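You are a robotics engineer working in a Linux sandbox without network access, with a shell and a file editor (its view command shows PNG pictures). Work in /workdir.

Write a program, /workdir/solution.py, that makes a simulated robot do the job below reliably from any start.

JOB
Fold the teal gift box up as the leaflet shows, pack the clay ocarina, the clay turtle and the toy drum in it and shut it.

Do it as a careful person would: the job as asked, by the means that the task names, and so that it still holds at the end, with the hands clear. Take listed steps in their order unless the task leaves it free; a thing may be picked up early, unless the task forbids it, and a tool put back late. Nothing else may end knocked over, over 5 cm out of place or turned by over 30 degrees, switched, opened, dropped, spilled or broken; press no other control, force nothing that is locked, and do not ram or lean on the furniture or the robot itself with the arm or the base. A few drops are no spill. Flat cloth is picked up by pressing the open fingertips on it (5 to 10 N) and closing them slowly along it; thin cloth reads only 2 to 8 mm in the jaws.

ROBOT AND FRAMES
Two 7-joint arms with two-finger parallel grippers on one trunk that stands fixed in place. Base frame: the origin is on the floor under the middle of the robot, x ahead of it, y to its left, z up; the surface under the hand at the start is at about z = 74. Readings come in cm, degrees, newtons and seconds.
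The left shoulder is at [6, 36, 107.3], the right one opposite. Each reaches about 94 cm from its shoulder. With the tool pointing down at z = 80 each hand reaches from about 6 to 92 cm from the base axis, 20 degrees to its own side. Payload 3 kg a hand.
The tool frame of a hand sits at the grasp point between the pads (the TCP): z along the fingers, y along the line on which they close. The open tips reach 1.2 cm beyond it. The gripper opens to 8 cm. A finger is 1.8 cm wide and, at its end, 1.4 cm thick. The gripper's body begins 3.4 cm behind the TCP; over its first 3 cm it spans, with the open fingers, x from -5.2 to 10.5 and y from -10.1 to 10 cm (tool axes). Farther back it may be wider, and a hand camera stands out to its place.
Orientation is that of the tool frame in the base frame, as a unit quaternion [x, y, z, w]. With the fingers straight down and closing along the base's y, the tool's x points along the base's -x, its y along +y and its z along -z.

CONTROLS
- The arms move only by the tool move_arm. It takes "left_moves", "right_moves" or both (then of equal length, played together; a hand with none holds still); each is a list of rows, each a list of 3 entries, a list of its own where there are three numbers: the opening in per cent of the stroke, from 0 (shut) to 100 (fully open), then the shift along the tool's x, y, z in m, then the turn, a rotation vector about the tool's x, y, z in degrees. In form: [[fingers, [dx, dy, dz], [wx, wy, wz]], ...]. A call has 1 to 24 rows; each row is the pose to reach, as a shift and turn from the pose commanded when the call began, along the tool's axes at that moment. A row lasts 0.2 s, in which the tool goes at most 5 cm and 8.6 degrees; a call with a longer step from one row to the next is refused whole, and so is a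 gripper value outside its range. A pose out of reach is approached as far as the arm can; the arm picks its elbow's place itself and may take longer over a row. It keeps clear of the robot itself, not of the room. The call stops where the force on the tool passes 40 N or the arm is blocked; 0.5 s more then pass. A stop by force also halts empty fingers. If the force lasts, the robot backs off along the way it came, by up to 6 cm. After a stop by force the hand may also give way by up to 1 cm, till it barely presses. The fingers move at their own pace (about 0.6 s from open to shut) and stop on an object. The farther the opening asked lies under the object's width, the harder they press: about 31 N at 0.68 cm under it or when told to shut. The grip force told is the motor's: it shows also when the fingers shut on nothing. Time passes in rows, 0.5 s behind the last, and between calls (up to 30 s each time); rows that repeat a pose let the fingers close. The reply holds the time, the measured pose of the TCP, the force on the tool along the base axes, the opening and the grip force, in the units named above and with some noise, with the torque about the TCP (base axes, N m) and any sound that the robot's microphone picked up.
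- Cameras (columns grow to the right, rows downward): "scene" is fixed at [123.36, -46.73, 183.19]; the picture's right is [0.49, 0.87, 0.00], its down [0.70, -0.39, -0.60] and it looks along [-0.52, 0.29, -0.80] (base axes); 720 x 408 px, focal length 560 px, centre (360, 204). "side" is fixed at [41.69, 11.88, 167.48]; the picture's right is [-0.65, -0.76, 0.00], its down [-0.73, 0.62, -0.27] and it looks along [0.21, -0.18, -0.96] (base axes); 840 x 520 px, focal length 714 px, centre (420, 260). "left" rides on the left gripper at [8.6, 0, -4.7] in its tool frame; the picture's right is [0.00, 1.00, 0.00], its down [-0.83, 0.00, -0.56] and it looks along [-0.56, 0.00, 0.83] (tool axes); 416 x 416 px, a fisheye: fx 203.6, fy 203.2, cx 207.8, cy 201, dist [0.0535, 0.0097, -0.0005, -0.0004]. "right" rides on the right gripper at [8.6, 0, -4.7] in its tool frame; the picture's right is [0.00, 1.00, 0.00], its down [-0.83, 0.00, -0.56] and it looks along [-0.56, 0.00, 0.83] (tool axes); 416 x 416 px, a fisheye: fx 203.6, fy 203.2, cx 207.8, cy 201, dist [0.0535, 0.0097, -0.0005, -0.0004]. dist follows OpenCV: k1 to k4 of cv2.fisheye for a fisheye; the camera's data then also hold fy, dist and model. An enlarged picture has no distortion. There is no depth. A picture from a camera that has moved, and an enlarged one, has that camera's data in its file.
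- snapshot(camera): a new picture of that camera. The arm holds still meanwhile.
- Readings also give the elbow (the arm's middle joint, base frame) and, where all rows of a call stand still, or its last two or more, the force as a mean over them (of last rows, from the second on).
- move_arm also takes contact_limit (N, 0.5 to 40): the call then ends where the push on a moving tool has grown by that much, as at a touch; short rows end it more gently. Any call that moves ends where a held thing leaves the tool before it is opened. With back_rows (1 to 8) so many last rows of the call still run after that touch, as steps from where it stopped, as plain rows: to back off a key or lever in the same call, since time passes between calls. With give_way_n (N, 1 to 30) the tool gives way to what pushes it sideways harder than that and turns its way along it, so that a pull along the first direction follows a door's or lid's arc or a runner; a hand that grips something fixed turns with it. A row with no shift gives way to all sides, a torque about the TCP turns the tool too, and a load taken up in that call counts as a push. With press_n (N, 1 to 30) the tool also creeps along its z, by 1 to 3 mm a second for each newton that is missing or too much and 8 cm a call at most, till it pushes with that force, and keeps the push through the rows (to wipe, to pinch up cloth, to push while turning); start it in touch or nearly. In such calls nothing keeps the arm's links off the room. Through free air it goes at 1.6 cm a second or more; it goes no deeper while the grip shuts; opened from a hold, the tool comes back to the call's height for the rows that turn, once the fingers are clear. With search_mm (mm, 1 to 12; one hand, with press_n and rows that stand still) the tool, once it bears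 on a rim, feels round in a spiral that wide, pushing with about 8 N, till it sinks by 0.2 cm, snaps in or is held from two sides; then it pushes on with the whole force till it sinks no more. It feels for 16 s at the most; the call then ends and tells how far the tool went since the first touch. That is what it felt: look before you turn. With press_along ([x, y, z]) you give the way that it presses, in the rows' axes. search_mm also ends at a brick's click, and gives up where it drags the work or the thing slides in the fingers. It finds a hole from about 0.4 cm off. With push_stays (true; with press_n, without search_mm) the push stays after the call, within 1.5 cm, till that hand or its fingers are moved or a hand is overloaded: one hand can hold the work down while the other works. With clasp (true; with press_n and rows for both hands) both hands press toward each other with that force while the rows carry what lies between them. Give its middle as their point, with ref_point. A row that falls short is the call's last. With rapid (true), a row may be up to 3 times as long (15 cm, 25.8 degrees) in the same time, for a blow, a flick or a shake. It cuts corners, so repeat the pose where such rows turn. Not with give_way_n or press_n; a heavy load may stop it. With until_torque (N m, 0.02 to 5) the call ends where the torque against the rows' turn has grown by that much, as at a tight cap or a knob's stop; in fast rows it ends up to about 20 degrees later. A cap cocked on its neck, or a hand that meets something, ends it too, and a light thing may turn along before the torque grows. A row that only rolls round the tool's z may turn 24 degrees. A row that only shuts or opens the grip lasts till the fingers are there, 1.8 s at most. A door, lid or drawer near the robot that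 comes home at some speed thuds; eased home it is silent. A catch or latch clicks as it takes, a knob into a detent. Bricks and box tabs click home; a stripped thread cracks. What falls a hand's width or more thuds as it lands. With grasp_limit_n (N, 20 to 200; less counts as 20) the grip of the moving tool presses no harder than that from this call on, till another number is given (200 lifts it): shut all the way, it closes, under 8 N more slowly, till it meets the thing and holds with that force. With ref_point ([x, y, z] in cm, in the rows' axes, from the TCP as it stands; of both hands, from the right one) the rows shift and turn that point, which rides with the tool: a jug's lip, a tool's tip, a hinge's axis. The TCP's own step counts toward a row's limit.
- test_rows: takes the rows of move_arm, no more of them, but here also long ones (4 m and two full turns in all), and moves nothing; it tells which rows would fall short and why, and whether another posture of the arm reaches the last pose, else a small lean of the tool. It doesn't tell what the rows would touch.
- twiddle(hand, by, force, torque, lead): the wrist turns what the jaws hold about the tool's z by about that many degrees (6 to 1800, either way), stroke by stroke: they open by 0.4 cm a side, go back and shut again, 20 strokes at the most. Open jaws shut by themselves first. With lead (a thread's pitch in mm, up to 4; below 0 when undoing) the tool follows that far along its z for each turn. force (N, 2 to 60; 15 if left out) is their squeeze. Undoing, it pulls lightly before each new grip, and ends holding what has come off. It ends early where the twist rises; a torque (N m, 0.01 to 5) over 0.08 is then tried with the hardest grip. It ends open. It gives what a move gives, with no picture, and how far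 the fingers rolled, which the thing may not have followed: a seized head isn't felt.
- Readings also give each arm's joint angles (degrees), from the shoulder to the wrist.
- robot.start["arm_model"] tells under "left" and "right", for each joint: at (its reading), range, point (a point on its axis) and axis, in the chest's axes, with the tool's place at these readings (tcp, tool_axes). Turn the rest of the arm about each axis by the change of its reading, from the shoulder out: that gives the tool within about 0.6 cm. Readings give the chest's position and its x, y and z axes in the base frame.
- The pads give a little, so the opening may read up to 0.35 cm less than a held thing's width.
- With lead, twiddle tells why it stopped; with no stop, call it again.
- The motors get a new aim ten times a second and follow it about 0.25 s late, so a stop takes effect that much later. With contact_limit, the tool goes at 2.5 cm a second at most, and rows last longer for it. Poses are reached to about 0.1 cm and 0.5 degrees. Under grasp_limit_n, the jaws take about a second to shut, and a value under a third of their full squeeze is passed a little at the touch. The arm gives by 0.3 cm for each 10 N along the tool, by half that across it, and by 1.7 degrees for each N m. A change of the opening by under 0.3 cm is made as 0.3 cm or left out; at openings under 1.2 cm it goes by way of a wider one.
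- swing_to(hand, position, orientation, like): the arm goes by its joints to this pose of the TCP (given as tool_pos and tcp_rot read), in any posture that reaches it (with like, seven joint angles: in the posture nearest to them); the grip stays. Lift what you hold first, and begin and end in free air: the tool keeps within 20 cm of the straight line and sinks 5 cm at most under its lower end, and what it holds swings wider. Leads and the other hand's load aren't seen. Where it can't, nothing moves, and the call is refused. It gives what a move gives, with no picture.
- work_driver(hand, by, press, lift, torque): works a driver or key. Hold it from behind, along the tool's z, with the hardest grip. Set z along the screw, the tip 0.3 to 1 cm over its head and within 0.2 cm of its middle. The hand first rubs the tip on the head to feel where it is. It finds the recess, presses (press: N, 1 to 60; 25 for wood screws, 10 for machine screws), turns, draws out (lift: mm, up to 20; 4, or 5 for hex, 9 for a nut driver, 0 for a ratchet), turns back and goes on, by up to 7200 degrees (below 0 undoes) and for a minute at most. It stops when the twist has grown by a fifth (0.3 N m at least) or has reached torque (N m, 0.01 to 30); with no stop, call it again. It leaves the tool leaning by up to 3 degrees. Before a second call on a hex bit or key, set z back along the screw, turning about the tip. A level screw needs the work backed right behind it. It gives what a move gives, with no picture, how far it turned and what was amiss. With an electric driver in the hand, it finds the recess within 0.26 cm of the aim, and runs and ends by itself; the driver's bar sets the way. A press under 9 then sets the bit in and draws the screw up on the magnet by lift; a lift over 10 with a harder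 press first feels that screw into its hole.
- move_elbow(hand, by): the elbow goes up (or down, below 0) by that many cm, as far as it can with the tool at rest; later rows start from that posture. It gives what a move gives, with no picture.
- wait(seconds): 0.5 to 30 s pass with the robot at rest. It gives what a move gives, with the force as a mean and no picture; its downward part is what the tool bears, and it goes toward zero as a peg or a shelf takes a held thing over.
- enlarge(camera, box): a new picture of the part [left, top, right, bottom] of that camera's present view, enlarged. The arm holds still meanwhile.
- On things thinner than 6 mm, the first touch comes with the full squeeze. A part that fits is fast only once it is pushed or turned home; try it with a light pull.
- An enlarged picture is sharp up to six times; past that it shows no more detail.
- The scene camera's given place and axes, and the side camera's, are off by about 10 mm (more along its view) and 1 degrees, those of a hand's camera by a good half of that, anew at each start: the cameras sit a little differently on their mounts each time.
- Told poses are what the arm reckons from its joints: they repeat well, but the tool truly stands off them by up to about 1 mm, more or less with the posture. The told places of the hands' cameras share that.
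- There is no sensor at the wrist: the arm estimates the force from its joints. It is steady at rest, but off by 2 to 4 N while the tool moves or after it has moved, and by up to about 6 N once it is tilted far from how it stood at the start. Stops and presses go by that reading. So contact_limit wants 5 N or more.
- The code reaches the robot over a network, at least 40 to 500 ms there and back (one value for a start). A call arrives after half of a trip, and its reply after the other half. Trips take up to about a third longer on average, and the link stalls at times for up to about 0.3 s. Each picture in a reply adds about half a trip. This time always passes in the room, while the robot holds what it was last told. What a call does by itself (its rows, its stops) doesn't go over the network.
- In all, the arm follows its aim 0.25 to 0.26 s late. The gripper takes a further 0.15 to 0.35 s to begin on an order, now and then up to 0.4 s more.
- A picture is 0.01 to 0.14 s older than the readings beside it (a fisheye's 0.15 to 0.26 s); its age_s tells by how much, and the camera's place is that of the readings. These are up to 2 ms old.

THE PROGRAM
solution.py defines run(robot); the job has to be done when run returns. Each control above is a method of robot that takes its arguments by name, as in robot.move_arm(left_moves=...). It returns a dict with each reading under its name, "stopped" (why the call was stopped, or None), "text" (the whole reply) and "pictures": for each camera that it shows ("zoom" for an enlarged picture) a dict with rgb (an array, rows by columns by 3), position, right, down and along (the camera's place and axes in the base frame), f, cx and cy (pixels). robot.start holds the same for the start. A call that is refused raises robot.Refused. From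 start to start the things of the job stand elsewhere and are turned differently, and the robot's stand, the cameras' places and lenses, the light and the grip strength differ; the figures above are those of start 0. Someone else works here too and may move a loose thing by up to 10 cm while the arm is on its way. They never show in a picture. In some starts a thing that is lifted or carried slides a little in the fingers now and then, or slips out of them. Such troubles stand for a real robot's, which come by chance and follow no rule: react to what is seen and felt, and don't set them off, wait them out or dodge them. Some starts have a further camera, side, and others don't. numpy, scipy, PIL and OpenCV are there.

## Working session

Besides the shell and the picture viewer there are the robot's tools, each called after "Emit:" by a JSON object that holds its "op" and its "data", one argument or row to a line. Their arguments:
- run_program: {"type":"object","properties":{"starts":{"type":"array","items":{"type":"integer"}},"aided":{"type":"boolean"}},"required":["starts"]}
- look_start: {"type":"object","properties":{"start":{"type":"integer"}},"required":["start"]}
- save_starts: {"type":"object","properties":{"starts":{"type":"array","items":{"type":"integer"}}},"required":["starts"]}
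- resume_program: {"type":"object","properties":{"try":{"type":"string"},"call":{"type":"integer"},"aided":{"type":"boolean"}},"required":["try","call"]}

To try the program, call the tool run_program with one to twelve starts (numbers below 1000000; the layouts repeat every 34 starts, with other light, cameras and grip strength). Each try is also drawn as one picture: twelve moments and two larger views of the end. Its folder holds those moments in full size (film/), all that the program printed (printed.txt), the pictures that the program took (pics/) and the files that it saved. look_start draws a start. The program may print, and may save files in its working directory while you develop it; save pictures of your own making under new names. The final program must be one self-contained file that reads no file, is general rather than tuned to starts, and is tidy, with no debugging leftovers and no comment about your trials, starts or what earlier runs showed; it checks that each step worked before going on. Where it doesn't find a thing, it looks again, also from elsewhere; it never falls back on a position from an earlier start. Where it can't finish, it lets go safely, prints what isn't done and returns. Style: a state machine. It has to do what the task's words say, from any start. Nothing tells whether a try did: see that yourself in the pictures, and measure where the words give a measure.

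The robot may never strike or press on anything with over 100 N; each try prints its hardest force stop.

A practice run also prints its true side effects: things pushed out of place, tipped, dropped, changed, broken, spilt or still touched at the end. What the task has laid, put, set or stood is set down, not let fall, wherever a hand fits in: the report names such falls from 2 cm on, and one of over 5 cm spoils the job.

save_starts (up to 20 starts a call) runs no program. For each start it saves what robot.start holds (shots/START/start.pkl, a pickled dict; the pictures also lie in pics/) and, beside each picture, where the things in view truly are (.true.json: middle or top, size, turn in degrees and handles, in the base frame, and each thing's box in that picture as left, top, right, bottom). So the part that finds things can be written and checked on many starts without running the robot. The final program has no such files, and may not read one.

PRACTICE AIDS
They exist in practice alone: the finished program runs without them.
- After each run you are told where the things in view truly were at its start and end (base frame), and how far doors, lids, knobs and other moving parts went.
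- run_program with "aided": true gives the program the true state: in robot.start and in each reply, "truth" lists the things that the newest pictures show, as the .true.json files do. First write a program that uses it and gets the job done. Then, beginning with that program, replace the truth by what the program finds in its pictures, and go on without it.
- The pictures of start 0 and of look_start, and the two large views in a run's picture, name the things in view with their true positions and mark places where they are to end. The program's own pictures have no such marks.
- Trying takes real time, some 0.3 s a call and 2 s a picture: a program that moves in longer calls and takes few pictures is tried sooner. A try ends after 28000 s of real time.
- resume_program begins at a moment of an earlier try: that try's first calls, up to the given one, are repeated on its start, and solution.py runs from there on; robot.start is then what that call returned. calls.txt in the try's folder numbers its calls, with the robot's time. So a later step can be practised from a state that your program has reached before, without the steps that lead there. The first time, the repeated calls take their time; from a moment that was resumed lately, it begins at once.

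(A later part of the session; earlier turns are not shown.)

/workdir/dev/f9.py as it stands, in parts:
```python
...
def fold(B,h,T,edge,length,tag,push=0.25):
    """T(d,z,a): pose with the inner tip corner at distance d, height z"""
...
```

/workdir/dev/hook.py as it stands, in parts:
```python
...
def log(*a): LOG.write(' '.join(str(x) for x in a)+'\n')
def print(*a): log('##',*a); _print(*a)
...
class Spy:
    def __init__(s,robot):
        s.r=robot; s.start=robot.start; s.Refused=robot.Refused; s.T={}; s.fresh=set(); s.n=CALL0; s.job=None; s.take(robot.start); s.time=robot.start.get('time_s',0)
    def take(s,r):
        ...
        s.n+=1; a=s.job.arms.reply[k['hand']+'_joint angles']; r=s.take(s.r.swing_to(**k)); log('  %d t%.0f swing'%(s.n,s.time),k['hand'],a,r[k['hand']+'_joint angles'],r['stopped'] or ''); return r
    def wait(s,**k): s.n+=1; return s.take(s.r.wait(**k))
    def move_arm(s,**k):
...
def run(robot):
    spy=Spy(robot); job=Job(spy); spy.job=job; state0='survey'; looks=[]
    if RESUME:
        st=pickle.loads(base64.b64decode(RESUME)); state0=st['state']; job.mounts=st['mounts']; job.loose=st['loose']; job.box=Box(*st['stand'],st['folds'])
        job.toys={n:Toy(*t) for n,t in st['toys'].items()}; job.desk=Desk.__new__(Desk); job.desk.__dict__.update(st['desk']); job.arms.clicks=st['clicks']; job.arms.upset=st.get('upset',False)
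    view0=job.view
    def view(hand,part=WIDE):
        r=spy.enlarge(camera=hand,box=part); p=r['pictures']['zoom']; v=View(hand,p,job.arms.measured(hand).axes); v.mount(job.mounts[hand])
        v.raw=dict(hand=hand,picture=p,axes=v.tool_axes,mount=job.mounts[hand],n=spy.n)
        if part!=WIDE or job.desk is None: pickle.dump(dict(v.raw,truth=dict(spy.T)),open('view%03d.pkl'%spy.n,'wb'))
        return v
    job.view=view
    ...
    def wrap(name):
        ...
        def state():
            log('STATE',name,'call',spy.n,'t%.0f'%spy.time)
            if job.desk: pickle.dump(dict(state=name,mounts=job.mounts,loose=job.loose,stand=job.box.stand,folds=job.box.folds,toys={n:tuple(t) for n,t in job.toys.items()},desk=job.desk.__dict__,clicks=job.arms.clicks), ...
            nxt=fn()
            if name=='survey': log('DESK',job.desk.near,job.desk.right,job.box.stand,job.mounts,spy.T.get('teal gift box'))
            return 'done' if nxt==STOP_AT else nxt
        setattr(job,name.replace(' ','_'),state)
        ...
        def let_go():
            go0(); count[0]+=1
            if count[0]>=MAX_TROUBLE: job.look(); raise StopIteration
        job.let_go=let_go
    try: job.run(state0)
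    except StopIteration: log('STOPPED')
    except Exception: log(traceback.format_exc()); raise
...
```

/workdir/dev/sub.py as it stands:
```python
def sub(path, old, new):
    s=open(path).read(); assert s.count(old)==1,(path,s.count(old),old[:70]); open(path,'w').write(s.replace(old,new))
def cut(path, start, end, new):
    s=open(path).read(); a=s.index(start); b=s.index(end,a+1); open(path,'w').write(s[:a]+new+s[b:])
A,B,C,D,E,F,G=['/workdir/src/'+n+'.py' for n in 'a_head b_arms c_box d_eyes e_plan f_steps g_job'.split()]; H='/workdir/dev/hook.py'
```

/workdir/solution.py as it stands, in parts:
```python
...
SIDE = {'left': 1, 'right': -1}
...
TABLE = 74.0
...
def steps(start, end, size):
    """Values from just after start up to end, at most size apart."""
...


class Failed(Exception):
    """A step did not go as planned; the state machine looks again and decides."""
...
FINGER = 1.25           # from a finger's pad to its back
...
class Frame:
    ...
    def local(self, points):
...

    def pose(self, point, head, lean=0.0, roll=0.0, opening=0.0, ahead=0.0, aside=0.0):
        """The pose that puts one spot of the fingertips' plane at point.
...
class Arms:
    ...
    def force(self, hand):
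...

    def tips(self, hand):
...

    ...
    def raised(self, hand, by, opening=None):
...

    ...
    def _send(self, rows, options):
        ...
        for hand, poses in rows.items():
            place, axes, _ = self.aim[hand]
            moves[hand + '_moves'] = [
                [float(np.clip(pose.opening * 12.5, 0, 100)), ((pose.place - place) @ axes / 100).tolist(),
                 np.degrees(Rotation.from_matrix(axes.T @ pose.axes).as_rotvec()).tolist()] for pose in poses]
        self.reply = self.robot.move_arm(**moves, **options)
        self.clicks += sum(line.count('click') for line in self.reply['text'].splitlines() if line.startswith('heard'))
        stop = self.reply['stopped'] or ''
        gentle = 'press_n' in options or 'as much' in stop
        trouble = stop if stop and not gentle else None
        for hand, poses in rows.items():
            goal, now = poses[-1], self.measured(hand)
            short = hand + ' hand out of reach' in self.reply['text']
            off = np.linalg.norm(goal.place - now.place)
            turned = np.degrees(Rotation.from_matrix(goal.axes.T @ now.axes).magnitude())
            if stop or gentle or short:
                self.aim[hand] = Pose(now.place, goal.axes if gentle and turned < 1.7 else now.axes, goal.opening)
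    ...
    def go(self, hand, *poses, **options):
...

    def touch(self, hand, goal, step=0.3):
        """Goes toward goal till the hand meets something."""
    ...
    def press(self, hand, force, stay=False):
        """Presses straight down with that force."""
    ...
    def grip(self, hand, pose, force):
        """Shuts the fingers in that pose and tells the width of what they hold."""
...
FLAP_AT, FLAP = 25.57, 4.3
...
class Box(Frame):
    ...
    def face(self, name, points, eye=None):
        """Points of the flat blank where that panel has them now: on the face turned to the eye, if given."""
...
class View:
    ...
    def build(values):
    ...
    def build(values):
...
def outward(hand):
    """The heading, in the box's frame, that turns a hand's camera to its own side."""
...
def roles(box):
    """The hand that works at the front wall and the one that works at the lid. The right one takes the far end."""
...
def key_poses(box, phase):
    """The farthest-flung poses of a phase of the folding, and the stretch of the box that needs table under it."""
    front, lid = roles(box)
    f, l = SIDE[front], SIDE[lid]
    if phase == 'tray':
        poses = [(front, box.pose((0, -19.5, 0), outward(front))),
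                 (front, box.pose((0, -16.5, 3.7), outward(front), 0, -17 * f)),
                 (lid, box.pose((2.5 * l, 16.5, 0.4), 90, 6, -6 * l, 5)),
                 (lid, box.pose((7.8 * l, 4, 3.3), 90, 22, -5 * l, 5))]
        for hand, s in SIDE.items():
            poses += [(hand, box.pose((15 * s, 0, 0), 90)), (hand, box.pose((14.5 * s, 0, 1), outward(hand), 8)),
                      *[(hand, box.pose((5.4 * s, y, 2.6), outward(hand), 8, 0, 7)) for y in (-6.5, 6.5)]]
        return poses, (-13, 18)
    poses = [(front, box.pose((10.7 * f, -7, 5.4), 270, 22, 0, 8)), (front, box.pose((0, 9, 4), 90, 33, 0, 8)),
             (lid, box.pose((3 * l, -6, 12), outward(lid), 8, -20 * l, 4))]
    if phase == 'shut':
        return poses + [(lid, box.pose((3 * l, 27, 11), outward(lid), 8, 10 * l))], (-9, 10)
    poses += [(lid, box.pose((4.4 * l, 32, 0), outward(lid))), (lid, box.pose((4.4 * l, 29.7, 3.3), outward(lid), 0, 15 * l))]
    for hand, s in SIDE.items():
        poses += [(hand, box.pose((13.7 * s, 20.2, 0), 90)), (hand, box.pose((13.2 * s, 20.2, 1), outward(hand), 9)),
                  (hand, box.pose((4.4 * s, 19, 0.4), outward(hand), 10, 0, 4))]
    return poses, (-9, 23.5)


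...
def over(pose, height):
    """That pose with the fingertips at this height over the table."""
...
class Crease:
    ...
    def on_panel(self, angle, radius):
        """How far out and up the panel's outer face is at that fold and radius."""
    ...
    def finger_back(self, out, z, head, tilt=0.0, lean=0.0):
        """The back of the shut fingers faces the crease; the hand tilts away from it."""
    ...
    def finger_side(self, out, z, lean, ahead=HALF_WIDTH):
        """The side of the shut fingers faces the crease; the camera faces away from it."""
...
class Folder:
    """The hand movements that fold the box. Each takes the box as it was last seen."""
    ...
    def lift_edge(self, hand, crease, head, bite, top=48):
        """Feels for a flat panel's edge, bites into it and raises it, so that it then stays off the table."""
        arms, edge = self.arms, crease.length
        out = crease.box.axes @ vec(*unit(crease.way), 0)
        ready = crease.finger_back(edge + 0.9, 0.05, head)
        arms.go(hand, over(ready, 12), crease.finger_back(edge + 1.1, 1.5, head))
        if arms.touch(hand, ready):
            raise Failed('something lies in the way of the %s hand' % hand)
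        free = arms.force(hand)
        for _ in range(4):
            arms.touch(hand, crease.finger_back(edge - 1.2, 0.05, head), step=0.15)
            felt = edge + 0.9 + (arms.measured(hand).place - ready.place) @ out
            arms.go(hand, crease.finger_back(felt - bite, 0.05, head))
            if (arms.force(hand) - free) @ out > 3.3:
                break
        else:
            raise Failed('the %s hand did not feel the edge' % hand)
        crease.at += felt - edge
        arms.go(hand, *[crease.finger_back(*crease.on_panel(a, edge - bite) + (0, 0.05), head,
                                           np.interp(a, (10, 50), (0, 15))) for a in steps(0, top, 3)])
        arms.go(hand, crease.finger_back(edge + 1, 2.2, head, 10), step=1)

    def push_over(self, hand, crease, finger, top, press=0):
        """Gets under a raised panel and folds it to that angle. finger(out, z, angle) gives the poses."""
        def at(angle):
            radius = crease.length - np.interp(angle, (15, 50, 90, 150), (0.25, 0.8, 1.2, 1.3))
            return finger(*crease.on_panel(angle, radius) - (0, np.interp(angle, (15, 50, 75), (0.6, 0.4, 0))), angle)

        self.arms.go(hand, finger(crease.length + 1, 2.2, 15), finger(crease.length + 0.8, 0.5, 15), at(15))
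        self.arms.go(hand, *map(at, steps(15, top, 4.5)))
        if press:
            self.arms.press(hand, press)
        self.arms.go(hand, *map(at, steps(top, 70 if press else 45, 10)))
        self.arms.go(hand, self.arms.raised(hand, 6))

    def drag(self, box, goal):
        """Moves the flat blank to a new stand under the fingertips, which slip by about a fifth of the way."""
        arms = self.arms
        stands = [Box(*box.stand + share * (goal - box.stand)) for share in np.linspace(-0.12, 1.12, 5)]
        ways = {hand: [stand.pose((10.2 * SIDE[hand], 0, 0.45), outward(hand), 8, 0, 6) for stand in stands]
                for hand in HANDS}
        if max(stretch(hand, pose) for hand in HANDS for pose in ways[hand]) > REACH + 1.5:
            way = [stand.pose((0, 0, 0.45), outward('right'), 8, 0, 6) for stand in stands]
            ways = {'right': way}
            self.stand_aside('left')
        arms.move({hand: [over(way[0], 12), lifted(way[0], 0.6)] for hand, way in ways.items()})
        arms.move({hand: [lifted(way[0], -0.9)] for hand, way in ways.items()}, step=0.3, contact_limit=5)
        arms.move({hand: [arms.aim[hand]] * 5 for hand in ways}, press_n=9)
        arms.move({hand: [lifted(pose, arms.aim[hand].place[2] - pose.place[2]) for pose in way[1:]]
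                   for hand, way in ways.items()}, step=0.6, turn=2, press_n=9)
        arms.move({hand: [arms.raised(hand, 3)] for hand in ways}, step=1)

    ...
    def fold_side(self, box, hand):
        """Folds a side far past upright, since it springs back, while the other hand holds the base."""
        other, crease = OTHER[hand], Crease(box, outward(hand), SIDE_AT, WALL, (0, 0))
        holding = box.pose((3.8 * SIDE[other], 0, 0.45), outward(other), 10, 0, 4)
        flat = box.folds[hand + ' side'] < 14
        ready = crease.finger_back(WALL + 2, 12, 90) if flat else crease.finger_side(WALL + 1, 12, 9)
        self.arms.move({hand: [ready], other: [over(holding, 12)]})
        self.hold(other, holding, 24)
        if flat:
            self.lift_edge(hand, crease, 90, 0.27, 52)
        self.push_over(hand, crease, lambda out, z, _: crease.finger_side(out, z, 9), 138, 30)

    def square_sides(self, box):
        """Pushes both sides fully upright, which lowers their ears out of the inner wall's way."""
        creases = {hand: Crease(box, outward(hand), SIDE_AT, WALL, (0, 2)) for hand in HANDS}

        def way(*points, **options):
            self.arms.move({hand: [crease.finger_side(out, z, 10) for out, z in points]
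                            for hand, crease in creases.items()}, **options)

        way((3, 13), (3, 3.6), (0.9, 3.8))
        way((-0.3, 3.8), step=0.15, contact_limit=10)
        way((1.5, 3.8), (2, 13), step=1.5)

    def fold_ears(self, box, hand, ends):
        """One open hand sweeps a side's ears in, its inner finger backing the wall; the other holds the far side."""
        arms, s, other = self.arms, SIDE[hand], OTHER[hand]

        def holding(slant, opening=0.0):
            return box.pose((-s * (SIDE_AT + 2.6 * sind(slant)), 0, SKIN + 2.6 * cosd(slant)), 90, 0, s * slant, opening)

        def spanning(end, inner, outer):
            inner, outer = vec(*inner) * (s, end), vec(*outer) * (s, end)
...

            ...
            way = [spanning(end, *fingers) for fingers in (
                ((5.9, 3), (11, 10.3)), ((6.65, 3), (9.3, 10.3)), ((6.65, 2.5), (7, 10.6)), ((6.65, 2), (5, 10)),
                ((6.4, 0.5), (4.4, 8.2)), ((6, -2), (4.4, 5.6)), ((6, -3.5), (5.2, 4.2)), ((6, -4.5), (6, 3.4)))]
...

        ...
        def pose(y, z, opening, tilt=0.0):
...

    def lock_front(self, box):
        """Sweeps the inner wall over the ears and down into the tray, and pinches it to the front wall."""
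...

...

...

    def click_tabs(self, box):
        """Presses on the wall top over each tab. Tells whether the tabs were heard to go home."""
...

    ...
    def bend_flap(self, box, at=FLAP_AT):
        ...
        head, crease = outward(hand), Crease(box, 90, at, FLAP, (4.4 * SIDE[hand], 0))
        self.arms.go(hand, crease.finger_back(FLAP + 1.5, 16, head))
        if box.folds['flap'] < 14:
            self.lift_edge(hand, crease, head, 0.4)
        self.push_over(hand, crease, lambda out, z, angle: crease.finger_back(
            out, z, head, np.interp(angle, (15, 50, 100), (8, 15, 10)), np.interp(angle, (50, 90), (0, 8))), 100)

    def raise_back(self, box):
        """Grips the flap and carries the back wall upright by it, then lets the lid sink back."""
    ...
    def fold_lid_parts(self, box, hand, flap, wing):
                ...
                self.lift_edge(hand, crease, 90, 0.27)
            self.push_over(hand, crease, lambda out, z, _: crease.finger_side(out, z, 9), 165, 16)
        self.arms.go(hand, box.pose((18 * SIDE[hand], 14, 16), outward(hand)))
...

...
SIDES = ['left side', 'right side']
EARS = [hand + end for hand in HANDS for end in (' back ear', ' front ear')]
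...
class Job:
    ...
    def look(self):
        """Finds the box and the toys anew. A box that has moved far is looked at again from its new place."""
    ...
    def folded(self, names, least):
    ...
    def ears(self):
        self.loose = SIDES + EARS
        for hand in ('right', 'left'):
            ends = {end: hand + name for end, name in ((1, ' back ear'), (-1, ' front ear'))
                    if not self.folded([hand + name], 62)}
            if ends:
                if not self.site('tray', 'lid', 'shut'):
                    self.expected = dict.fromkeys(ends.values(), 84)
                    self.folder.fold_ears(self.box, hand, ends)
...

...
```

```bash
cd /workdir
cat > build.py <<'EOF'
#!/usr/bin/env python3
"""build.py final | dev [truth] [stop=STATE] [trouble=N] [ck=RUNDIR:CALL[:STOP],...] [fine=f,g] [x=file]"""
import sys,glob,base64,re
src=''.join(open(f).read() for f in sorted(glob.glob('/workdir/src/*.py')))
a=sys.argv[1:]; kv=dict(x.split('=') for x in a if '=' in x)
if a[0]=='dev':
    res=[]
    for ck in kv['ck'].split(',') if 'ck' in kv else []:
        d,c0,*stop=ck.split(':')
        t=float(re.search(r'STATE .* call %s t(\d+)'%c0,open('/workdir/runs/%s/log.txt'%d).read()).group(1))
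        res.append((t,int(c0),stop[0].replace('_',' ') if stop else None,base64.b64encode(open('/workdir/runs/%s/ck%03d.pkl'%(d,int(c0)),'rb').read()).decode()))
    src+='\n\nUSE_TRUTH=%r; STOP_AT=%r; MAX_TROUBLE=%s; FINE=%r; RESUME=%r\n'%('truth' in a,kv.get('stop','').replace('_',' '),kv.get('trouble',0),kv.get('fine','').split(',') if 'fine' in kv else None,res)+open('/workdir/dev/hook.py').read()
if 'x' in kv: src+='\n'+open('/workdir/'+kv['x']).read()
compile(src,'solution.py','exec'); open('/workdir/solution.py','w').write(src); print(len(src.splitlines()),'lines')
EOF
PYTHONPATH=dev python3 - <<'EOF'
from sub import *
sub(H,"s.n=CALL0;","s.n=0;")
sub(H,"""    if RESUME:
        st=pickle.loads(base64.b64decode(RESUME));""","""    stop_at=STOP_AT; globals()['JOB']=job
    if RESUME and spy.time>5:
        _,spy.n,stop,data=min(RESUME,key=lambda r:abs(r[0]-spy.time)); stop_at=stop or STOP_AT
        st=pickle.loads(base64.b64decode(data));""")
sub(H,"nxt==STOP_AT","nxt==stop_at")
sub(H,"if count[0]>=MAX_TROUBLE: job.look(); raise StopIteration","""if count[0]>=MAX_TROUBLE:
                try: job.look()
                except Failed: pass
                raise StopIteration""")
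sub(H,"    def wait(s,**k)","    def test_rows(s,**k): s.n+=1; return s.r.test_rows(**k)\n    def wait(s,**k)")

sub(B,"""gentle = 'press_n' in options or 'as much' in stop""","""gentle = 'press_n' in options or 'as much' in stop or 'grasp_limit_n' in options and 'left the tool' in stop""")

sub(F,"""        arms.go(hand, over(ready, 12), crease.finger_back(edge + 1.1, 1.5, head))
        if arms.touch(hand, ready):
""","""        arms.go(hand, over(ready, arms.tips(hand)[2] - TABLE), crease.finger_back(edge + 1.1, 1.5, head))
        if arms.touch(hand, ready) and arms.tips(hand)[2] > TABLE + 0.25:
""")
cut(F,"    def push_over(","    def drag(",'''    def push_over(self, hand, crease, finger, top, force=0):
        """Gets under a raised panel and folds it to that angle, or till it resists with that force.

        finger(out, z, angle) gives the poses.
        """
        def at(angle):
            radius = crease.length - np.interp(angle, (15, 50, 90, 130), (0.25, 0.8, 1.2, 1.0))
            return finger(*crease.on_panel(angle, radius) - (0, np.interp(angle, (15, 50, 75), (0.6, 0.4, 0))), angle)

        easy = top - 25 if force else top
        self.arms.go(hand, finger(crease.length + 1, 2.2, 15), finger(crease.length + 0.8, 0.5, 15), at(15))
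        self.arms.go(hand, *map(at, steps(15, easy, 5.5)))
        if force:
            self.arms.go(hand, *map(at, steps(easy, top, 1.8)), contact_limit=force)
        self.arms.go(hand, *map(at, steps(easy, 70 if force else 45, 10)))
        self.arms.go(hand, self.arms.raised(hand, 4))

''')
sub(F,"crease.finger_side(out, z, 9), 138, 30)","crease.finger_side(out, z, 9), 162, 27)")
sub(F,"crease.finger_side(out, z, 9), 165, 16)","crease.finger_side(out, z, 9), 176, 12)")
sub(F,'''"""Pushes both sides fully upright, which lowers their ears out of the inner wall's way."""''','''"""Pushes sides that have sunk upright again, from both hands at once."""''')
sub(F,"way((3, 13), (3, 3.6), (0.9, 3.8))","way((6, 13), (6, 1.5))\n        way((3.5, 1.5), (0.9, 3.6), step=0.5)")
sub(F,"((5.9, 3), (11, 10.3))","((5.9, 3), (12.2, 9.3))")
cut(F,"    def lock_front(","    def click_tabs(",'''    def hold_ears(self, box, hand):
        """Draws both back ears in and down: that holds the tray, with its sides upright and all ears low."""
        y = np.mean([box.local(box.face(side + ' back ear', (12.55 * s, 10.7)))[1] for side, s in SIDE.items()])
        way = [box.pose((0, y - inward, z), 90, 32, 0, opening) for inward, z, opening in (
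            (0, 7, 8), (0, 6, 8), (0.2, 5.6, 7.2), (0.4, 5.25, 6.2), (0.6, 4.95, 5.2))]
        self.arms.go(hand, over(way[0], 14), way[0])
        self.arms.go(hand, *way[1:], way[-1], step=0.2)
        self.arms.press(hand, 16, stay=True)
        if self.arms.tips(hand)[2] < TABLE + 4.3:
            raise Failed('the %s hand slipped off the ears' % hand)

    def lock_front(self, box):
        """Sweeps the inner wall over the ears and down into the tray, and pinches it to the front wall."""
        arms, (hand, other) = self.arms, roles(box)
        s = SIDE[hand]

        def sweeping(y, z):
            return box.pose((3 * s, y, z), outward(hand), 10, 0, 4.6, aside=s * (2.3 + FINGER))

        def pinching(opening):
            return box.pose((3 * s, -6.83, 2.1), outward(hand), 10, 0, opening)

        arms.go(hand, sweeping(-15, 14))
        self.hold_ears(box, other)
        arms.go(hand, sweeping(-14.5, 7.3))
        arms.go(hand, *[sweeping(*point) for point in ((-11, 7.6), (-9, 8), (-6, 7.9), (-3.5, 7))], step=0.5)
        if arms.go(hand, *[sweeping(*point) for point in ((-3, 5.8), (-3, 4.5), (-3.2, 3.2), (-3.6, 2.1))],
                   step=0.3, contact_limit=28):
            thickness = np.inf
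            arms.go(hand, sweeping(-3.5, 7.5), sweeping(-9, 8.5), sweeping(-14, 8.5), sweeping(-14, 14), step=1.5)
        else:
            arms.go(hand, *map(pinching, np.repeat((3.6, 2.8, 2.0, 1.6, 1.2, 0.8), 3)), grasp_limit_n=30)
            thickness = arms.grip(hand, pinching(0), 30)
            arms.go(hand, *[pinching(3)] * 3, over(pinching(3), 7), sweeping(-9, 12))
        arms.go(other, arms.raised(other, 3), step=1)
        if not 0.7 < thickness < 1.15:
            raise Failed('the inner wall does not lie against the front wall')

''')
sub(F,"""        self.arms.go(hand, crease.finger_back(FLAP + 1.5, 16, head))
""","""        ready = crease.finger_back(FLAP + 1.5, 4.5, head)
        beside = ready._replace(place=ready.place + 9 * SIDE[hand] * box.axes[:, 0])
        self.arms.go(hand, over(beside, 14), beside, ready)
""")
sub(F,"""np.interp(angle, (50, 90), (0, 8))), 100)
""","""np.interp(angle, (50, 90), (0, 8))), 100)
        self.arms.go(hand, over(beside, 12))
""")
sub(E,"(lid, box.pose((7.8 * l, 4, 3.3), 90, 22, -5 * l, 5))]","(lid, box.pose((0, 7.4, 5), 90, 32, 0, 8))]")
sub(G,"""        self.loose = SIDES + EARS
        for hand""","""        self.loose = SIDES + EARS
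        if not self.folded(SIDES, 62):
            self.expected = dict.fromkeys(SIDES, 76)
            self.folder.square_sides(self.box)
            self.look()
            return 'ears'
        for hand""")
EOF
cat > dev/x3.py <<'EOF'
import re
_bend=Folder.bend_flap
def bend(self,box,*a):
    arms=self.arms; hand=roles(box)[1]
    if not getattr(self,'probed',0):
        self.probed=1
        for y in (32.6,28,24):
          for z in (2,6,10,15):
            o=[]
            for u in (4.4,7,10):
                ps=[box.pose((18*SIDE[hand],y,z),outward(hand)),box.pose((u*SIDE[hand],y,z),outward(hand))]
                place,axes,_=arms.aim[hand]
                r=arms.robot.test_rows(**{hand+'_moves':[[0.,((p.place-place)@axes/100).tolist(),np.degrees(Rotation.from_matrix(axes.T@p.axes).as_rotvec()).tolist()] for p in ps]})
                o.append(re.findall(r'short by ([\d.]+)',r['text']))
            log('PROBE',y,z,o)
    return _bend(self,box,*a)
Folder.bend_flap=bend
EOF
./build.py dev trouble=2 ck=041_start47:128:back_wall,041_start60:31:back_wall,041_start36:201 x=dev/x3.py
```

```text
1586 lines
```

Emit:
{"op": "resume_program", "data": {
  "try": "041_start47",
  "call": 128,
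  "aided": true
}}

```text
start 47: the program ran to its end; ended at 335 s after 30 calls; force stops 0; side effects: none; picture: runs/042_start47/film.png
truly, at the start (base frame, cm): teal gift box middle [59.4, -13.5, 74.1], turned 119.0 degrees; clay ocarina middle [81.0, 2.2, 75.1], turned -158.0 degrees; teal gift box inside top [59.2, -13.5, 74.3], turned 119.0 degrees; clay turtle middle [57.2, 5.9, 75.1], turned -14.0 degrees; toy drum middle [41.5, 2.3, 75.1], turned -47.0 degrees; leaflet middle [54.8, 28.2, 87.3], turned -3.0 degrees; teal gift box back wall middle [50.9, -18.2, 74.1], turned to -0.0 degrees (shut 90.0, open 0.0); teal gift box left back ear middle [55.8, -27.1, 74.1], turned to 0.0 degrees (shut 90.0, open 0.0); teal gift box lid middle [42.8, -22.6, 74.1], turned to -0.0 degrees (shut 90.0, open 0.0); teal gift box left lid wing middle [46.9, -30.7, 74.1], turned to 0.0 degrees (shut 90.0, open 0.0); teal gift box left side middle [64.3, -22.4, 74.1], turned to -0.0 degrees (shut 90.0, open 0.0); teal gift box right back ear middle [46.0, -9.2, 74.1], turned to 0.0 degrees (shut 90.0, open 0.0); teal gift box right lid wing middle [38.1, -14.7, 74.1], turned to 0.0 degrees (shut 90.0, open 0.0); teal gift box lid flap middle [35.1, -26.8, 74.1], turned to 0.0 degrees (shut 90.0, open 0.0); teal gift box right side middle [54.5, -4.5, 74.1], turned to -0.0 degrees (shut 90.0, open 0.0); teal gift box front wall middle [67.9, -8.8, 74.1], turned to -0.0 degrees (shut 90.0, open 0.0)
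truly, at the end (base frame, cm): teal gift box middle [56.8, -14.5, 74.2], turned 91.0 degrees; clay ocarina middle [81.0, 2.2, 75.1], turned -158.0 degrees; teal gift box inside top [56.6, -14.5, 74.3], turned 91.0 degrees; clay turtle middle [57.2, 5.9, 75.1], turned -14.0 degrees; toy drum middle [41.5, 2.3, 75.1], turned -47.0 degrees; teal gift box right back ear middle [49.4, -9.1, 77.4], turned to 82.1 degrees (shut 90.0, open 0.0); teal gift box left back ear middle [49.7, -20.3, 77.3], turned to 82.3 degrees (shut 90.0, open 0.0); teal gift box right side middle [56.6, -6.2, 76.6], turned to 74.8 degrees (shut 90.0, open 0.0); teal gift box left side middle [57.0, -22.8, 76.6], turned to 75.0 degrees (shut 90.0, open 0.0); teal gift box right lid wing middle [37.3, -5.9, 74.2], turned to 0.2 degrees (shut 90.0, open 0.0); teal gift box left lid wing middle [37.8, -24.1, 74.2], turned to 0.1 degrees (shut 90.0, open 0.0); teal gift box back wall middle [47.0, -14.8, 74.1], turned to -0.0 degrees (shut 90.0, open 0.0); teal gift box right front ear middle [63.8, -8.8, 77.4], turned to 82.5 degrees (shut 90.0, open 0.0); teal gift box left front ear middle [64.1, -19.8, 77.4], turned to 82.5 degrees (shut 90.0, open 0.0); teal gift box lid middle [37.8, -15.0, 74.1], turned to 0.0 degrees (shut 90.0, open 0.0); teal gift box inner wall middle [67.5, -14.3, 80.4], turned to 36.6 degrees (shut 90.0, open 0.0)
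truly, parts that move: teal gift box back wall turns from 90 (shut) to 0 (open) degrees: -0 at the start, -0.3 to 1.9 on the way, -0 at the end; teal gift box left back ear turns from 90 (shut) to 0 (open) degrees: 0 at the start, -20.4 to 160.5 on the way, 82.3 at the end; teal gift box lid turns from 90 (shut) to 0 (open) degrees: -0 at the start, -0 to 0.1 on the way, 0 at the end; teal gift box left lid wing turns from 90 (shut) to 0 (open) degrees: 0 at the start, 0 to 0.1 on the way, 0.1 at the end; teal gift box left side turns from 90 (shut) to 0 (open) degrees: -0 at the start, -0 to 144.5 on the way, 75 at the end; teal gift box right back ear turns from 90 (shut) to 0 (open) degrees: 0 at the start, -21.2 to 159.3 on the way, 82.1 at the end; teal gift box right lid wing turns from 90 (shut) to 0 (open) degrees: 0 at the start, 0 to 0.2 on the way, 0.2 at the end; teal gift box lid flap turns from 90 (shut) to 0 (open) degrees: 0 at the start, 0 to 0 on the way, 0 at the end
Trouble with inner wall: the inner wall does not lie against the front wall
Trouble with inner wall: the inner wall does not lie against the front wall
```

Emit:
{"op": "resume_program", "data": {
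  "try": "041_start60",
  "call": 31,
  "aided": true
}}

```text
start 60: the program ran to its end; ended at 436 s after 163 calls; force stops 0; side effects: none; picture: runs/043_start60/film.png
truly, at the start (base frame, cm): teal gift box middle [69.2, -2.0, 74.1], turned 93.0 degrees; clay ocarina middle [89.9, 13.2, 75.1], turned 107.0 degrees; teal gift box inside top [69.0, -2.0, 74.3], turned 93.0 degrees; clay turtle middle [64.6, 16.7, 75.1], turned 131.0 degrees; toy drum middle [56.0, 17.5, 75.1], turned -102.0 degrees; leaflet middle [65.0, 32.3, 87.3], turned 0.0 degrees; teal gift box left back ear middle [60.0, -12.7, 74.1], turned to 0.0 degrees (shut 90.0, open 0.0); teal gift box left lid wing middle [50.4, -12.0, 74.1], turned to 0.0 degrees (shut 90.0, open 0.0); teal gift box left side middle [69.7, -12.2, 74.1], turned to -0.0 degrees (shut 90.0, open 0.0); teal gift box right lid wing middle [49.5, 6.2, 74.1], turned to 0.0 degrees (shut 90.0, open 0.0); teal gift box back wall middle [59.5, -2.5, 74.1], turned to -0.0 degrees (shut 90.0, open 0.0); teal gift box lid middle [50.3, -2.9, 74.1], turned to 0.0 degrees (shut 90.0, open 0.0); teal gift box right back ear middle [59.0, 7.7, 74.1], turned to 0.0 degrees (shut 90.0, open 0.0); teal gift box left front ear middle [79.4, -11.7, 74.1], turned to -0.0 degrees (shut 90.0, open 0.0); teal gift box lid flap middle [41.5, -3.3, 74.1], turned to 0.0 degrees (shut 90.0, open 0.0); teal gift box right side middle [68.7, 8.2, 74.1], turned to -0.0 degrees (shut 90.0, open 0.0)
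truly, at the end (base frame, cm): teal gift box middle [57.4, -13.0, 74.2], turned 90.0 degrees; clay ocarina middle [89.9, 13.2, 75.1], turned 107.0 degrees; teal gift box inside top [57.3, -13.0, 74.3], turned 90.0 degrees; clay turtle middle [64.6, 16.7, 75.1], turned 131.0 degrees; toy drum middle [56.0, 17.5, 75.1], turned -102.0 degrees; teal gift box left back ear middle [50.4, -18.2, 77.0], turned to 84.8 degrees (shut 90.0, open 0.0); teal gift box right back ear middle [50.3, -7.8, 77.1], turned to 84.0 degrees (shut 90.0, open 0.0); teal gift box left side middle [57.5, -21.0, 76.7], turned to 82.6 degrees (shut 90.0, open 0.0); teal gift box right side middle [57.4, -5.0, 76.7], turned to 81.5 degrees (shut 90.0, open 0.0); teal gift box left lid wing middle [38.2, -22.2, 74.2], turned to 0.0 degrees (shut 90.0, open 0.0); teal gift box right lid wing middle [38.2, -3.9, 74.2], turned to 0.4 degrees (shut 90.0, open 0.0); teal gift box back wall middle [47.7, -13.0, 74.2], turned to 0.1 degrees (shut 90.0, open 0.0); teal gift box left front ear middle [64.5, -18.1, 77.1], turned to 84.7 degrees (shut 90.0, open 0.0); teal gift box lid middle [38.5, -13.1, 74.1], turned to -0.2 degrees (shut 90.0, open 0.0); teal gift box right front ear middle [64.5, -7.8, 77.1], turned to 84.3 degrees (shut 90.0, open 0.0); teal gift box inner wall middle [67.9, -13.0, 78.9], turned to 47.2 degrees (shut 90.0, open 0.0)
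truly, parts that move: teal gift box left back ear turns from 90 (shut) to 0 (open) degrees: 0 at the start, -48.2 to 162.4 on the way, 84.8 at the end; teal gift box left lid wing turns from 90 (shut) to 0 (open) degrees: 0 at the start, 0 to 0 on the way, 0 at the end; teal gift box left side turns from 90 (shut) to 0 (open) degrees: -0 at the start, -8.6 to 152.7 on the way, 82.6 at the end; teal gift box right lid wing turns from 90 (shut) to 0 (open) degrees: 0 at the start, 0 to 0.5 on the way, 0.4 at the end; teal gift box back wall turns from 90 (shut) to 0 (open) degrees: -0 at the start, -0.3 to 2 on the way, 0.1 at the end; teal gift box lid turns from 90 (shut) to 0 (open) degrees: 0 at the start, -0.3 to 0 on the way, -0.2 at the end; teal gift box right back ear turns from 90 (shut) to 0 (open) degrees: 0 at the start, -37.7 to 160.4 on the way, 84 at the end; teal gift box left front ear turns from 90 (shut) to 0 (open) degrees: -0 at the start, -48.3 to 160.9 on the way, 84.7 at the end
Trouble with inner wall: the inner wall does not lie against the front wall
Trouble with inner wall: the inner wall does not lie against the front wall
```

Emit:
{"op": "resume_program", "data": {
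  "try": "041_start36",
  "call": 201,
  "aided": true
}}

```text
start 36: the program ran to its end; ended at 511 s after 58 calls; force stops 1, the hardest at 54 N; side effects: none; picture: runs/044_start36/film.png
truly, at the start (base frame, cm): teal gift box middle [59.5, -3.9, 74.1], turned 91.0 degrees; clay ocarina middle [64.4, 14.5, 75.1], turned -19.0 degrees; teal gift box inside top [59.3, -3.9, 74.3], turned 91.0 degrees; clay turtle middle [65.9, 21.5, 75.1], turned 170.0 degrees; toy drum middle [43.8, 14.4, 75.1], turned 152.0 degrees; leaflet middle [59.8, 38.0, 87.3], turned 5.0 degrees; teal gift box left side middle [59.7, -14.1, 74.1], turned to -0.0 degrees (shut 90.0, open 0.0); teal gift box left front ear middle [69.5, -13.9, 74.1], turned to -0.0 degrees (shut 90.0, open 0.0); teal gift box front wall middle [69.2, -3.7, 74.1], turned to -0.0 degrees (shut 90.0, open 0.0); teal gift box wall top middle [72.1, -3.6, 74.1], turned to -0.0 degrees (shut 90.0, open 0.0); teal gift box left back ear middle [50.0, -14.4, 74.1], turned to 0.0 degrees (shut 90.0, open 0.0); teal gift box back wall middle [49.7, -4.2, 74.1], turned to -0.0 degrees (shut 90.0, open 0.0); teal gift box inner wall middle [74.9, -3.5, 74.1], turned to 0.0 degrees (shut 90.0, open 0.0); teal gift box right side middle [59.2, 6.3, 74.1], turned to -0.0 degrees (shut 90.0, open 0.0); teal gift box right front ear middle [68.9, 6.5, 74.1], turned to -0.0 degrees (shut 90.0, open 0.0); teal gift box right back ear middle [49.5, 6.0, 74.1], turned to 0.0 degrees (shut 90.0, open 0.0)
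truly, at the end (base frame, cm): teal gift box middle [52.9, -3.9, 74.2], turned 90.0 degrees; clay ocarina middle [64.4, 14.5, 75.1], turned -19.0 degrees; teal gift box inside top [52.8, -3.9, 74.3], turned 90.0 degrees; clay turtle middle [65.9, 21.5, 75.1], turned 170.0 degrees; toy drum middle [43.8, 14.4, 75.1], turned 152.0 degrees; teal gift box right back ear middle [45.7, 0.9, 76.8], turned to 83.2 degrees (shut 90.0, open 0.0); teal gift box left back ear middle [45.9, -8.8, 76.7], turned to 84.5 degrees (shut 90.0, open 0.0); teal gift box right side middle [52.9, 3.8, 76.7], turned to 88.8 degrees (shut 90.0, open 0.0); teal gift box left side middle [53.0, -11.6, 76.7], turned to 89.3 degrees (shut 90.0, open 0.0); teal gift box right lid wing middle [33.6, 5.1, 74.2], turned to 0.3 degrees (shut 90.0, open 0.0); teal gift box left lid wing middle [33.8, -13.2, 74.2], turned to 0.4 degrees (shut 90.0, open 0.0); teal gift box back wall middle [43.2, -4.0, 74.2], turned to -0.0 degrees (shut 90.0, open 0.0); teal gift box wall top middle [59.8, -3.9, 79.3], turned to 82.7 degrees (shut 90.0, open 0.0); teal gift box right front ear middle [59.7, 0.9, 76.8], turned to 89.6 degrees (shut 90.0, open 0.0); teal gift box left front ear middle [59.8, -8.6, 76.7], turned to 89.6 degrees (shut 90.0, open 0.0); teal gift box lid middle [34.0, -4.1, 74.1], turned to 0.0 degrees (shut 90.0, open 0.0)
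truly, parts that move: teal gift box left side turns from 90 (shut) to 0 (open) degrees: -0 at the start, -0 to 148.1 on the way, 89.3 at the end; teal gift box left front ear turns from 90 (shut) to 0 (open) degrees: -0 at the start, -31 to 162.5 on the way, 89.6 at the end; teal gift box front wall turns from 90 (shut) to 0 (open) degrees: -0 at the start, -0 to 89.7 on the way, 89.5 at the end; teal gift box wall top turns from 90 (shut) to 0 (open) degrees: -0 at the start, -0 to 93.6 on the way, 82.7 at the end; teal gift box left back ear turns from 90 (shut) to 0 (open) degrees: 0 at the start, -30.9 to 162.4 on the way, 84.5 at the end; teal gift box back wall turns from 90 (shut) to 0 (open) degrees: -0 at the start, -1 to 1.8 on the way, -0 at the end; teal gift box inner wall turns from 90 (shut) to 0 (open) degrees: 0 at the start, -3.4 to 102.1 on the way, 96.4 at the end; teal gift box right side turns from 90 (shut) to 0 (open) degrees: -0 at the start, -0 to 144.9 on the way, 88.8 at the end
Trouble with back wall: the left hand fell short of its pose
Trouble with back wall: the left hand fell short of its pose
While letting go: stopped in row 2 (right hand): the force on the tool passed its limit at 54 N (the readings are from after the stop); the commanded pose is now the measured one
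```

```bash
cd /workdir && head -18 runs/042_start47/log.txt | cut -c1-260; echo; grep -E "push_over|LOOK|STATE|##" runs/043_start60/log.txt | cut -c1-170 | head -48; awk '/STATE inner wall/,0' runs/043_start60/log.txt | head -16 | cut -c1-220
```

```text
STATE inner wall call 128 t269
  129 t271 lock_front/send  R(-3.01 -18.47 14.03|-2 2 1|4.6) wt=35 fw=39
  130 t275 hold_ears/send  L(0.02 7.47 6.93|-1 -2 1|7.8) 
  131 t278 hold_ears/send  L(-0.10 6.86 5.34|-1 -1 9|5.1) lbe=89 rbe=90 rs=82 ls=81
  132 t280 press/send  L(-0.16 6.75 5.23|1 -0 16|5.0) 
  133 t281 lock_front/send  R(-2.97 -18.00 7.40|-1 -0 1|4.6) 
  134 t287 lock_front/send  R(-2.96 -7.85 7.36|-1 -1 2|4.6) lfe=94 rfe=94 iw=7 wt=58 fw=88
  135 t288 lock_front/send  R(-2.99 -7.09 7.14|-1 -5 1|4.6) lfe=99 rfe=100 iw=11 fw=91
  136 t292 lock_front/send*  R(-3.00 -6.97 4.28|-2 1 4|4.6) lbe=92 lfe=89 rfe=89 iw=84 wt=44 fw=88
  137 t295 lock_front/send  R(-3.02 -17.65 13.68|-1 -0 -0|4.6) lfe=83 rfe=82 iw=37 wt=31 fw=39
     resync right 0.34 0.0
  138 t296 lock_front/send  L(0.04 6.86 7.30|-1 -1 -1|5.1) lbe=82 rbe=82 rs=75 ls=75
     resync left 0.95 0.0
## Trouble with inner wall: the inner wall does not lie against the front wall
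  139 t298 let_go/send  L(0.02 6.83 7.81|-1 -1 -1|6.2) R(-2.97 -17.63 14.17|-2 -0 0|5.6) 
  140 t298 rise/send  L(-0.01 6.84 16.06|-2 -1 -0|6.2) R(-2.98 -17.76 22.45|-1 0 -1|5.6) 
  141 t302 views_from/send  L(14.94 11.29 28.10|-0 -1 -0|7.8) R(-14.78 11.31 28.32|-2 -0 1|8.0) 
     resync right 0.40 0.0

STATE sides call 31 t53
  42 t79 push_over/send  R(-13.52 0.01 0.49|-1 0 -1|0.0) 
  43 t84 push_over/send  R(-5.90 -0.07 3.01|-5 2 0|0.0) rs=134
  44 t88 push_over/send  R(-5.08 -0.08 1.95|-6 5 13|0.0) rbe=-48 rs=153 rfe=-48
  45 t90 push_over/send  R(-10.26 -0.07 3.70|0 3 1|0.0) rbe=-24 rs=82 rfe=-24
  46 t92 push_over/send  R(-10.23 -0.08 7.65|-1 1 -1|0.0) 
LOOK 51 (57.0 -12.9 90.3) mis 0.037 cpu 0.2 err -0.11 0.02 0.3 ls=0/0 rs=81/82
STATE sides call 51 t98
  62 t127 push_over/send  L(13.22 0.06 0.47|-5 -0 3|0.0) 
  63 t132 push_over/send  L(5.66 0.07 2.83|-5 -2 2|0.0) 
  64 t136 push_over/send  L(4.67 0.07 1.36|-3 -1 -0|0.0) 
  65 t138 push_over/send  L(10.06 -0.02 3.71|-3 -1 2|0.0) 
  66 t139 push_over/send  L(9.97 0.03 7.67|-3 -0 1|0.0) 
LOOK 71 (57.2 -12.9 90.2) mis 0.037 cpu 0.2 err -0.11 0.03 0.2 ls=3/3 rs=80/82
STATE sides call 71 t144
  82 t170 push_over/send  L(13.25 0.01 0.50|-3 -2 1|0.0) 
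  83 t176 push_over/send  L(5.67 -0.10 3.01|0 -4 5|0.0) ls=133
  84 t179 push_over/send  L(4.90 -0.08 2.11|7 5 15|0.0) lbe=-38 ls=150 lfe=-38
  85 t181 push_over/send  L(9.98 -0.02 3.87|-4 -1 2|0.0) lbe=-17 ls=81 lfe=-18
  86 t182 push_over/send  L(10.05 -0.03 7.75|-3 4 1|0.0) 
LOOK 92 (57.3 -13.0 90.0) mis 0.051 cpu 0.2 err -0.14 0.00 -0.0 ls=81/81 rs=81/82
STATE sides call 92 t189
STATE ears call 92 t189
LOOK 110 (57.3 -13.0 90.2) mis 0.037 cpu 0.3 err -0.01 0.00 0.2 ls=81/81 rs=75/72 lbe=-12/-13 lfe=-12/-13 rbe=85/85 rfe=85/85
STATE ears call 110 t233
LOOK 128 (57.4 -12.9 90.1) mis 0.023 cpu 0.3 err -0.02 0.06 0.1 ls=75/72 rs=83/82 lbe=84/84 lfe=87/84 rbe=86/85 rfe=85/85
STATE ears call 128 t277
STATE front wall call 128 t277
LOOK 146 (57.3 -12.9 89.7) mis 0.027 cpu 0.3 err -0.07 0.07 -0.3 ls=75/72 rs=83/82 fw=1/1 wt=28/40 iw=16/3
STATE front wall call 146 t318
LOOK 160 (57.2 -13.0 89.4) mis 0.030 cpu 0.3 err -0.12 0.00 0.4 ls=75/72 rs=83/81 fw=41/40 wt=30/35 iw=7/2
STATE front wall call 160 t352
STATE inner wall call 160 t352
## Trouble with inner wall: the inner wall does not lie against the front wall
LOOK 177 (57.6 -12.6 89.4) mis 0.036 cpu 0.3 err -0.18 0.04 0.4 ls=85/82 rs=83/83 fw=57/51 wt=49/54 iw=33/47
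STATE inner wall call 177 t393
## Trouble with inner wall: the inner wall does not lie against the front wall
LOOK 194 (57.5 -12.9 90.3) mis 0.037 cpu 0.3 err -0.12 0.08 0.3 ls=84/82 rs=84/83 fw=61/24 wt=64/55 iw=57/47
STATE inner wall call 160 t352
  161 t356 lock_front/send  R(-2.86 -18.48 14.14|-2 3 -1|4.6) 
  162 t359 hold_ears/send  L(-0.02 7.11 6.94|-2 1 0|8.0) 
  163 t363 hold_ears/send  L(-0.03 6.52 5.22|1 1 7|5.1) rbe=91 lbe=91 rs=88 ls=86
  164 t364 press/send  L(-0.15 6.39 5.05|0 1 13|5.0) rbe=94 ls=88
  165 t366 lock_front/send  R(-2.83 -18.06 7.49|-1 1 0|4.6) fw=38
  166 t371 lock_front/send  R(-2.86 -7.91 7.50|-2 0 -1|4.6) rfe=89 lfe=89 fw=85 wt=60 iw=6
  167 t372 lock_front/send  R(-2.87 -7.03 7.17|-0 -1 2|4.6) fw=90
  168 t377 lock_front/send  R(-2.71 -6.93 2.31|-1 4 5|4.6) wt=98 iw=52
  169 t382 lock_front/send  R(-2.73 -6.73 2.29|-0 1 1|1.6) box -0.0 -0.3 t0 rbe=92 lbe=89 wt=80 iw=87
  170 t383 grip/send  R(-2.73 -6.74 2.29|-0 1 1|1.6) box -0.0 -0.3 t0 
  171 t386 lock_front/send  R(-2.86 -12.50 12.11|-1 3 1|4.6) box -0.0 -0.3 t0 fw=51 wt=54 iw=47
  172 t387 lock_front/send  L(0.03 6.44 6.89|-2 2 0|5.2) box 0.2 -0.4 t0 rbe=85 lbe=84 rs=83 ls=82 rfe=85 lfe=84
     resync left 1.17 0.0
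## Trouble with inner wall: the inner wall does not lie against the front wall
  173 t388 let_go/send  L(0.00 6.47 7.37|-3 1 0|6.2) R(-2.85 -12.50 12.61|-2 3 -2|5.6) box 0.2 -0.4 t0 
```

```bash
cd /workdir && cut -c1-330 runs/044_start36/log.txt
```

```text
STATE back wall call 201 t464
  202 t468 hold_lid/send  R(-4.41 16.57 1.38|2 -1 2|4.0) rbe=82 iw=96
  203 t469 hold/send  R(-4.36 16.66 1.28|1 1 -1|4.0) 
  204 t470 touch/send*  R(-4.39 16.67 0.46|1 -0 1|4.0) 
  205 t472 press/send  R(-4.38 16.67 0.39|-1 5 26|4.0) 
PROBE 32.6 2 [['2.0'], [], []]
PROBE 32.6 6 [['2.8'], ['0.3'], []]
PROBE 32.6 10 [['2.8'], [], []]
PROBE 32.6 15 [['2.7'], [], []]
PROBE 28 2 [['3.5'], ['1.1'], []]
PROBE 28 6 [['3.8'], ['1.2'], []]
PROBE 28 10 [['4.1'], ['1.5'], []]
PROBE 28 15 [['4.7'], ['2.0'], []]
PROBE 24 2 [['3.8'], ['1.2'], []]
PROBE 24 6 [['3.7'], ['1.1'], []]
PROBE 24 10 [['4.0'], ['1.4'], []]
PROBE 24 15 [['4.7'], ['2.0'], []]
  242 t484 bend_flap/send  L(6.95 32.69 4.48|0 -0 0|0.0)  q [36.8, 11.2, 23.6, 160.2, -26.0, 10.8, -3.6] [22.0, 24.5, 22.2, 152.6, 33.3, -2.8, -82.2] left hand out of reach, approached as far as the arm can: row 15 (row 15: the arm would meet the other arm; short by 2.5 cm and 0.0 degrees)
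## Trouble with back wall: the left hand fell short of its pose
  243 t486 let_go/send  L(7.02 32.62 4.94|0 1 0|1.0) R(-4.36 16.59 0.40|1 2 12|5.0) rbe=89
  244 t487 rise/send  L(7.05 32.57 20.58|1 1 -1|1.0) R(-4.43 16.74 15.64|3 -0 -1|5.0) rbe=85
     resync right 0.86 0.0
  245 t490 views_from/send  L(14.97 10.50 27.91|1 1 0|8.0) R(-15.03 10.58 27.96|2 -0 -2|8.0) 
  246 t491 swing right [14.6, -22.9, 9.9, 148.4, 4.7, 53.9, -69.9] [9.9, -23.3, 14.5, 148.2, 7.0, 54.3, -71.7] 
LOOK 248 (53.0 -4.0 90.6) mis 0.030 cpu 0.2 err 0.07 -0.00 0.6 bw=-1/-0 l=1/0 f=3/0 lw=-1/0 rw=1/0
TOYS oca(18.5 -11.5)e0.1 tur(25.0 -13.3)e0.3 dru(18.3 9.0)e0.1
STATE back wall call 248 t491
  249 t496 hold_lid/send  R(-4.38 16.72 1.38|1 -2 3|4.0) 
  250 t497 hold/send  R(-4.41 16.81 1.26|2 -0 -0|4.0) 
  251 t498 touch/send*  R(-4.38 16.79 0.46|2 -0 0|4.0) 
  252 t500 press/send  R(-4.38 16.78 0.42|0 4 22|4.0) 
  253 t504 bend_flap/send  L(6.79 32.81 4.57|1 0 -0|0.0)  q [33.5, 11.3, 26.9, 160.3, -26.1, 10.7, -4.2] [22.3, 24.2, 21.7, 153.0, 30.7, -2.7, -79.8] left hand out of reach, approached as far as the arm can: row 15 (row 15: the arm would meet the other arm; short by 2.4 cm and 0.0 degrees)
## Trouble with back wall: the left hand fell short of its pose
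  254 t505 let_go/send*  L(6.81 32.78 4.73|0 0 0|1.0) R(-4.39 16.78 0.47|1 -1 -0|5.0) rbe=86 stopped in row 2 (right hand): the force on the tool passed its limit at 54 N (the readings are from after the stop); the commanded pose is now the me
## While letting go: stopped in row 2 (right hand): the force on the tool passed its limit at 54 N (the readings are from after the stop); the commanded pose is now the measured one
  255 t506 rise/send  L(6.84 32.67 20.22|-1 0 0|1.0) R(-4.48 16.75 15.89|1 -1 -1|5.0) 
  256 t509 views_from/send  L(14.99 10.58 28.04|0 0 0|8.0) R(-15.00 10.57 28.08|2 -0 -1|8.0) 
  257 t510 swing right [15.7, -23.0, 8.9, 148.3, 4.5, 54.4, -69.3] [10.7, -23.3, 13.7, 148.3, 6.9, 54.5, -71.3] 
LOOK 259 (53.0 -4.0 90.6) mis 0.031 cpu 0.2 err 0.07 0.06 0.6 bw=0/-0 l=-0/0 f=2/0 lw=-1/0 rw=1/0
TOYS oca(18.5 -11.6)e0.1 tur(25.0 -13.4)e0.4 dru(18.3 9.0)e0.2
STOPPED
END t510 lbe=83 rbe=84 ls=89 rs=89 lw=0 rw=0 bw=-0 l=0 wt=83 lfe=90 rfe=90 f=0 iw=96
```

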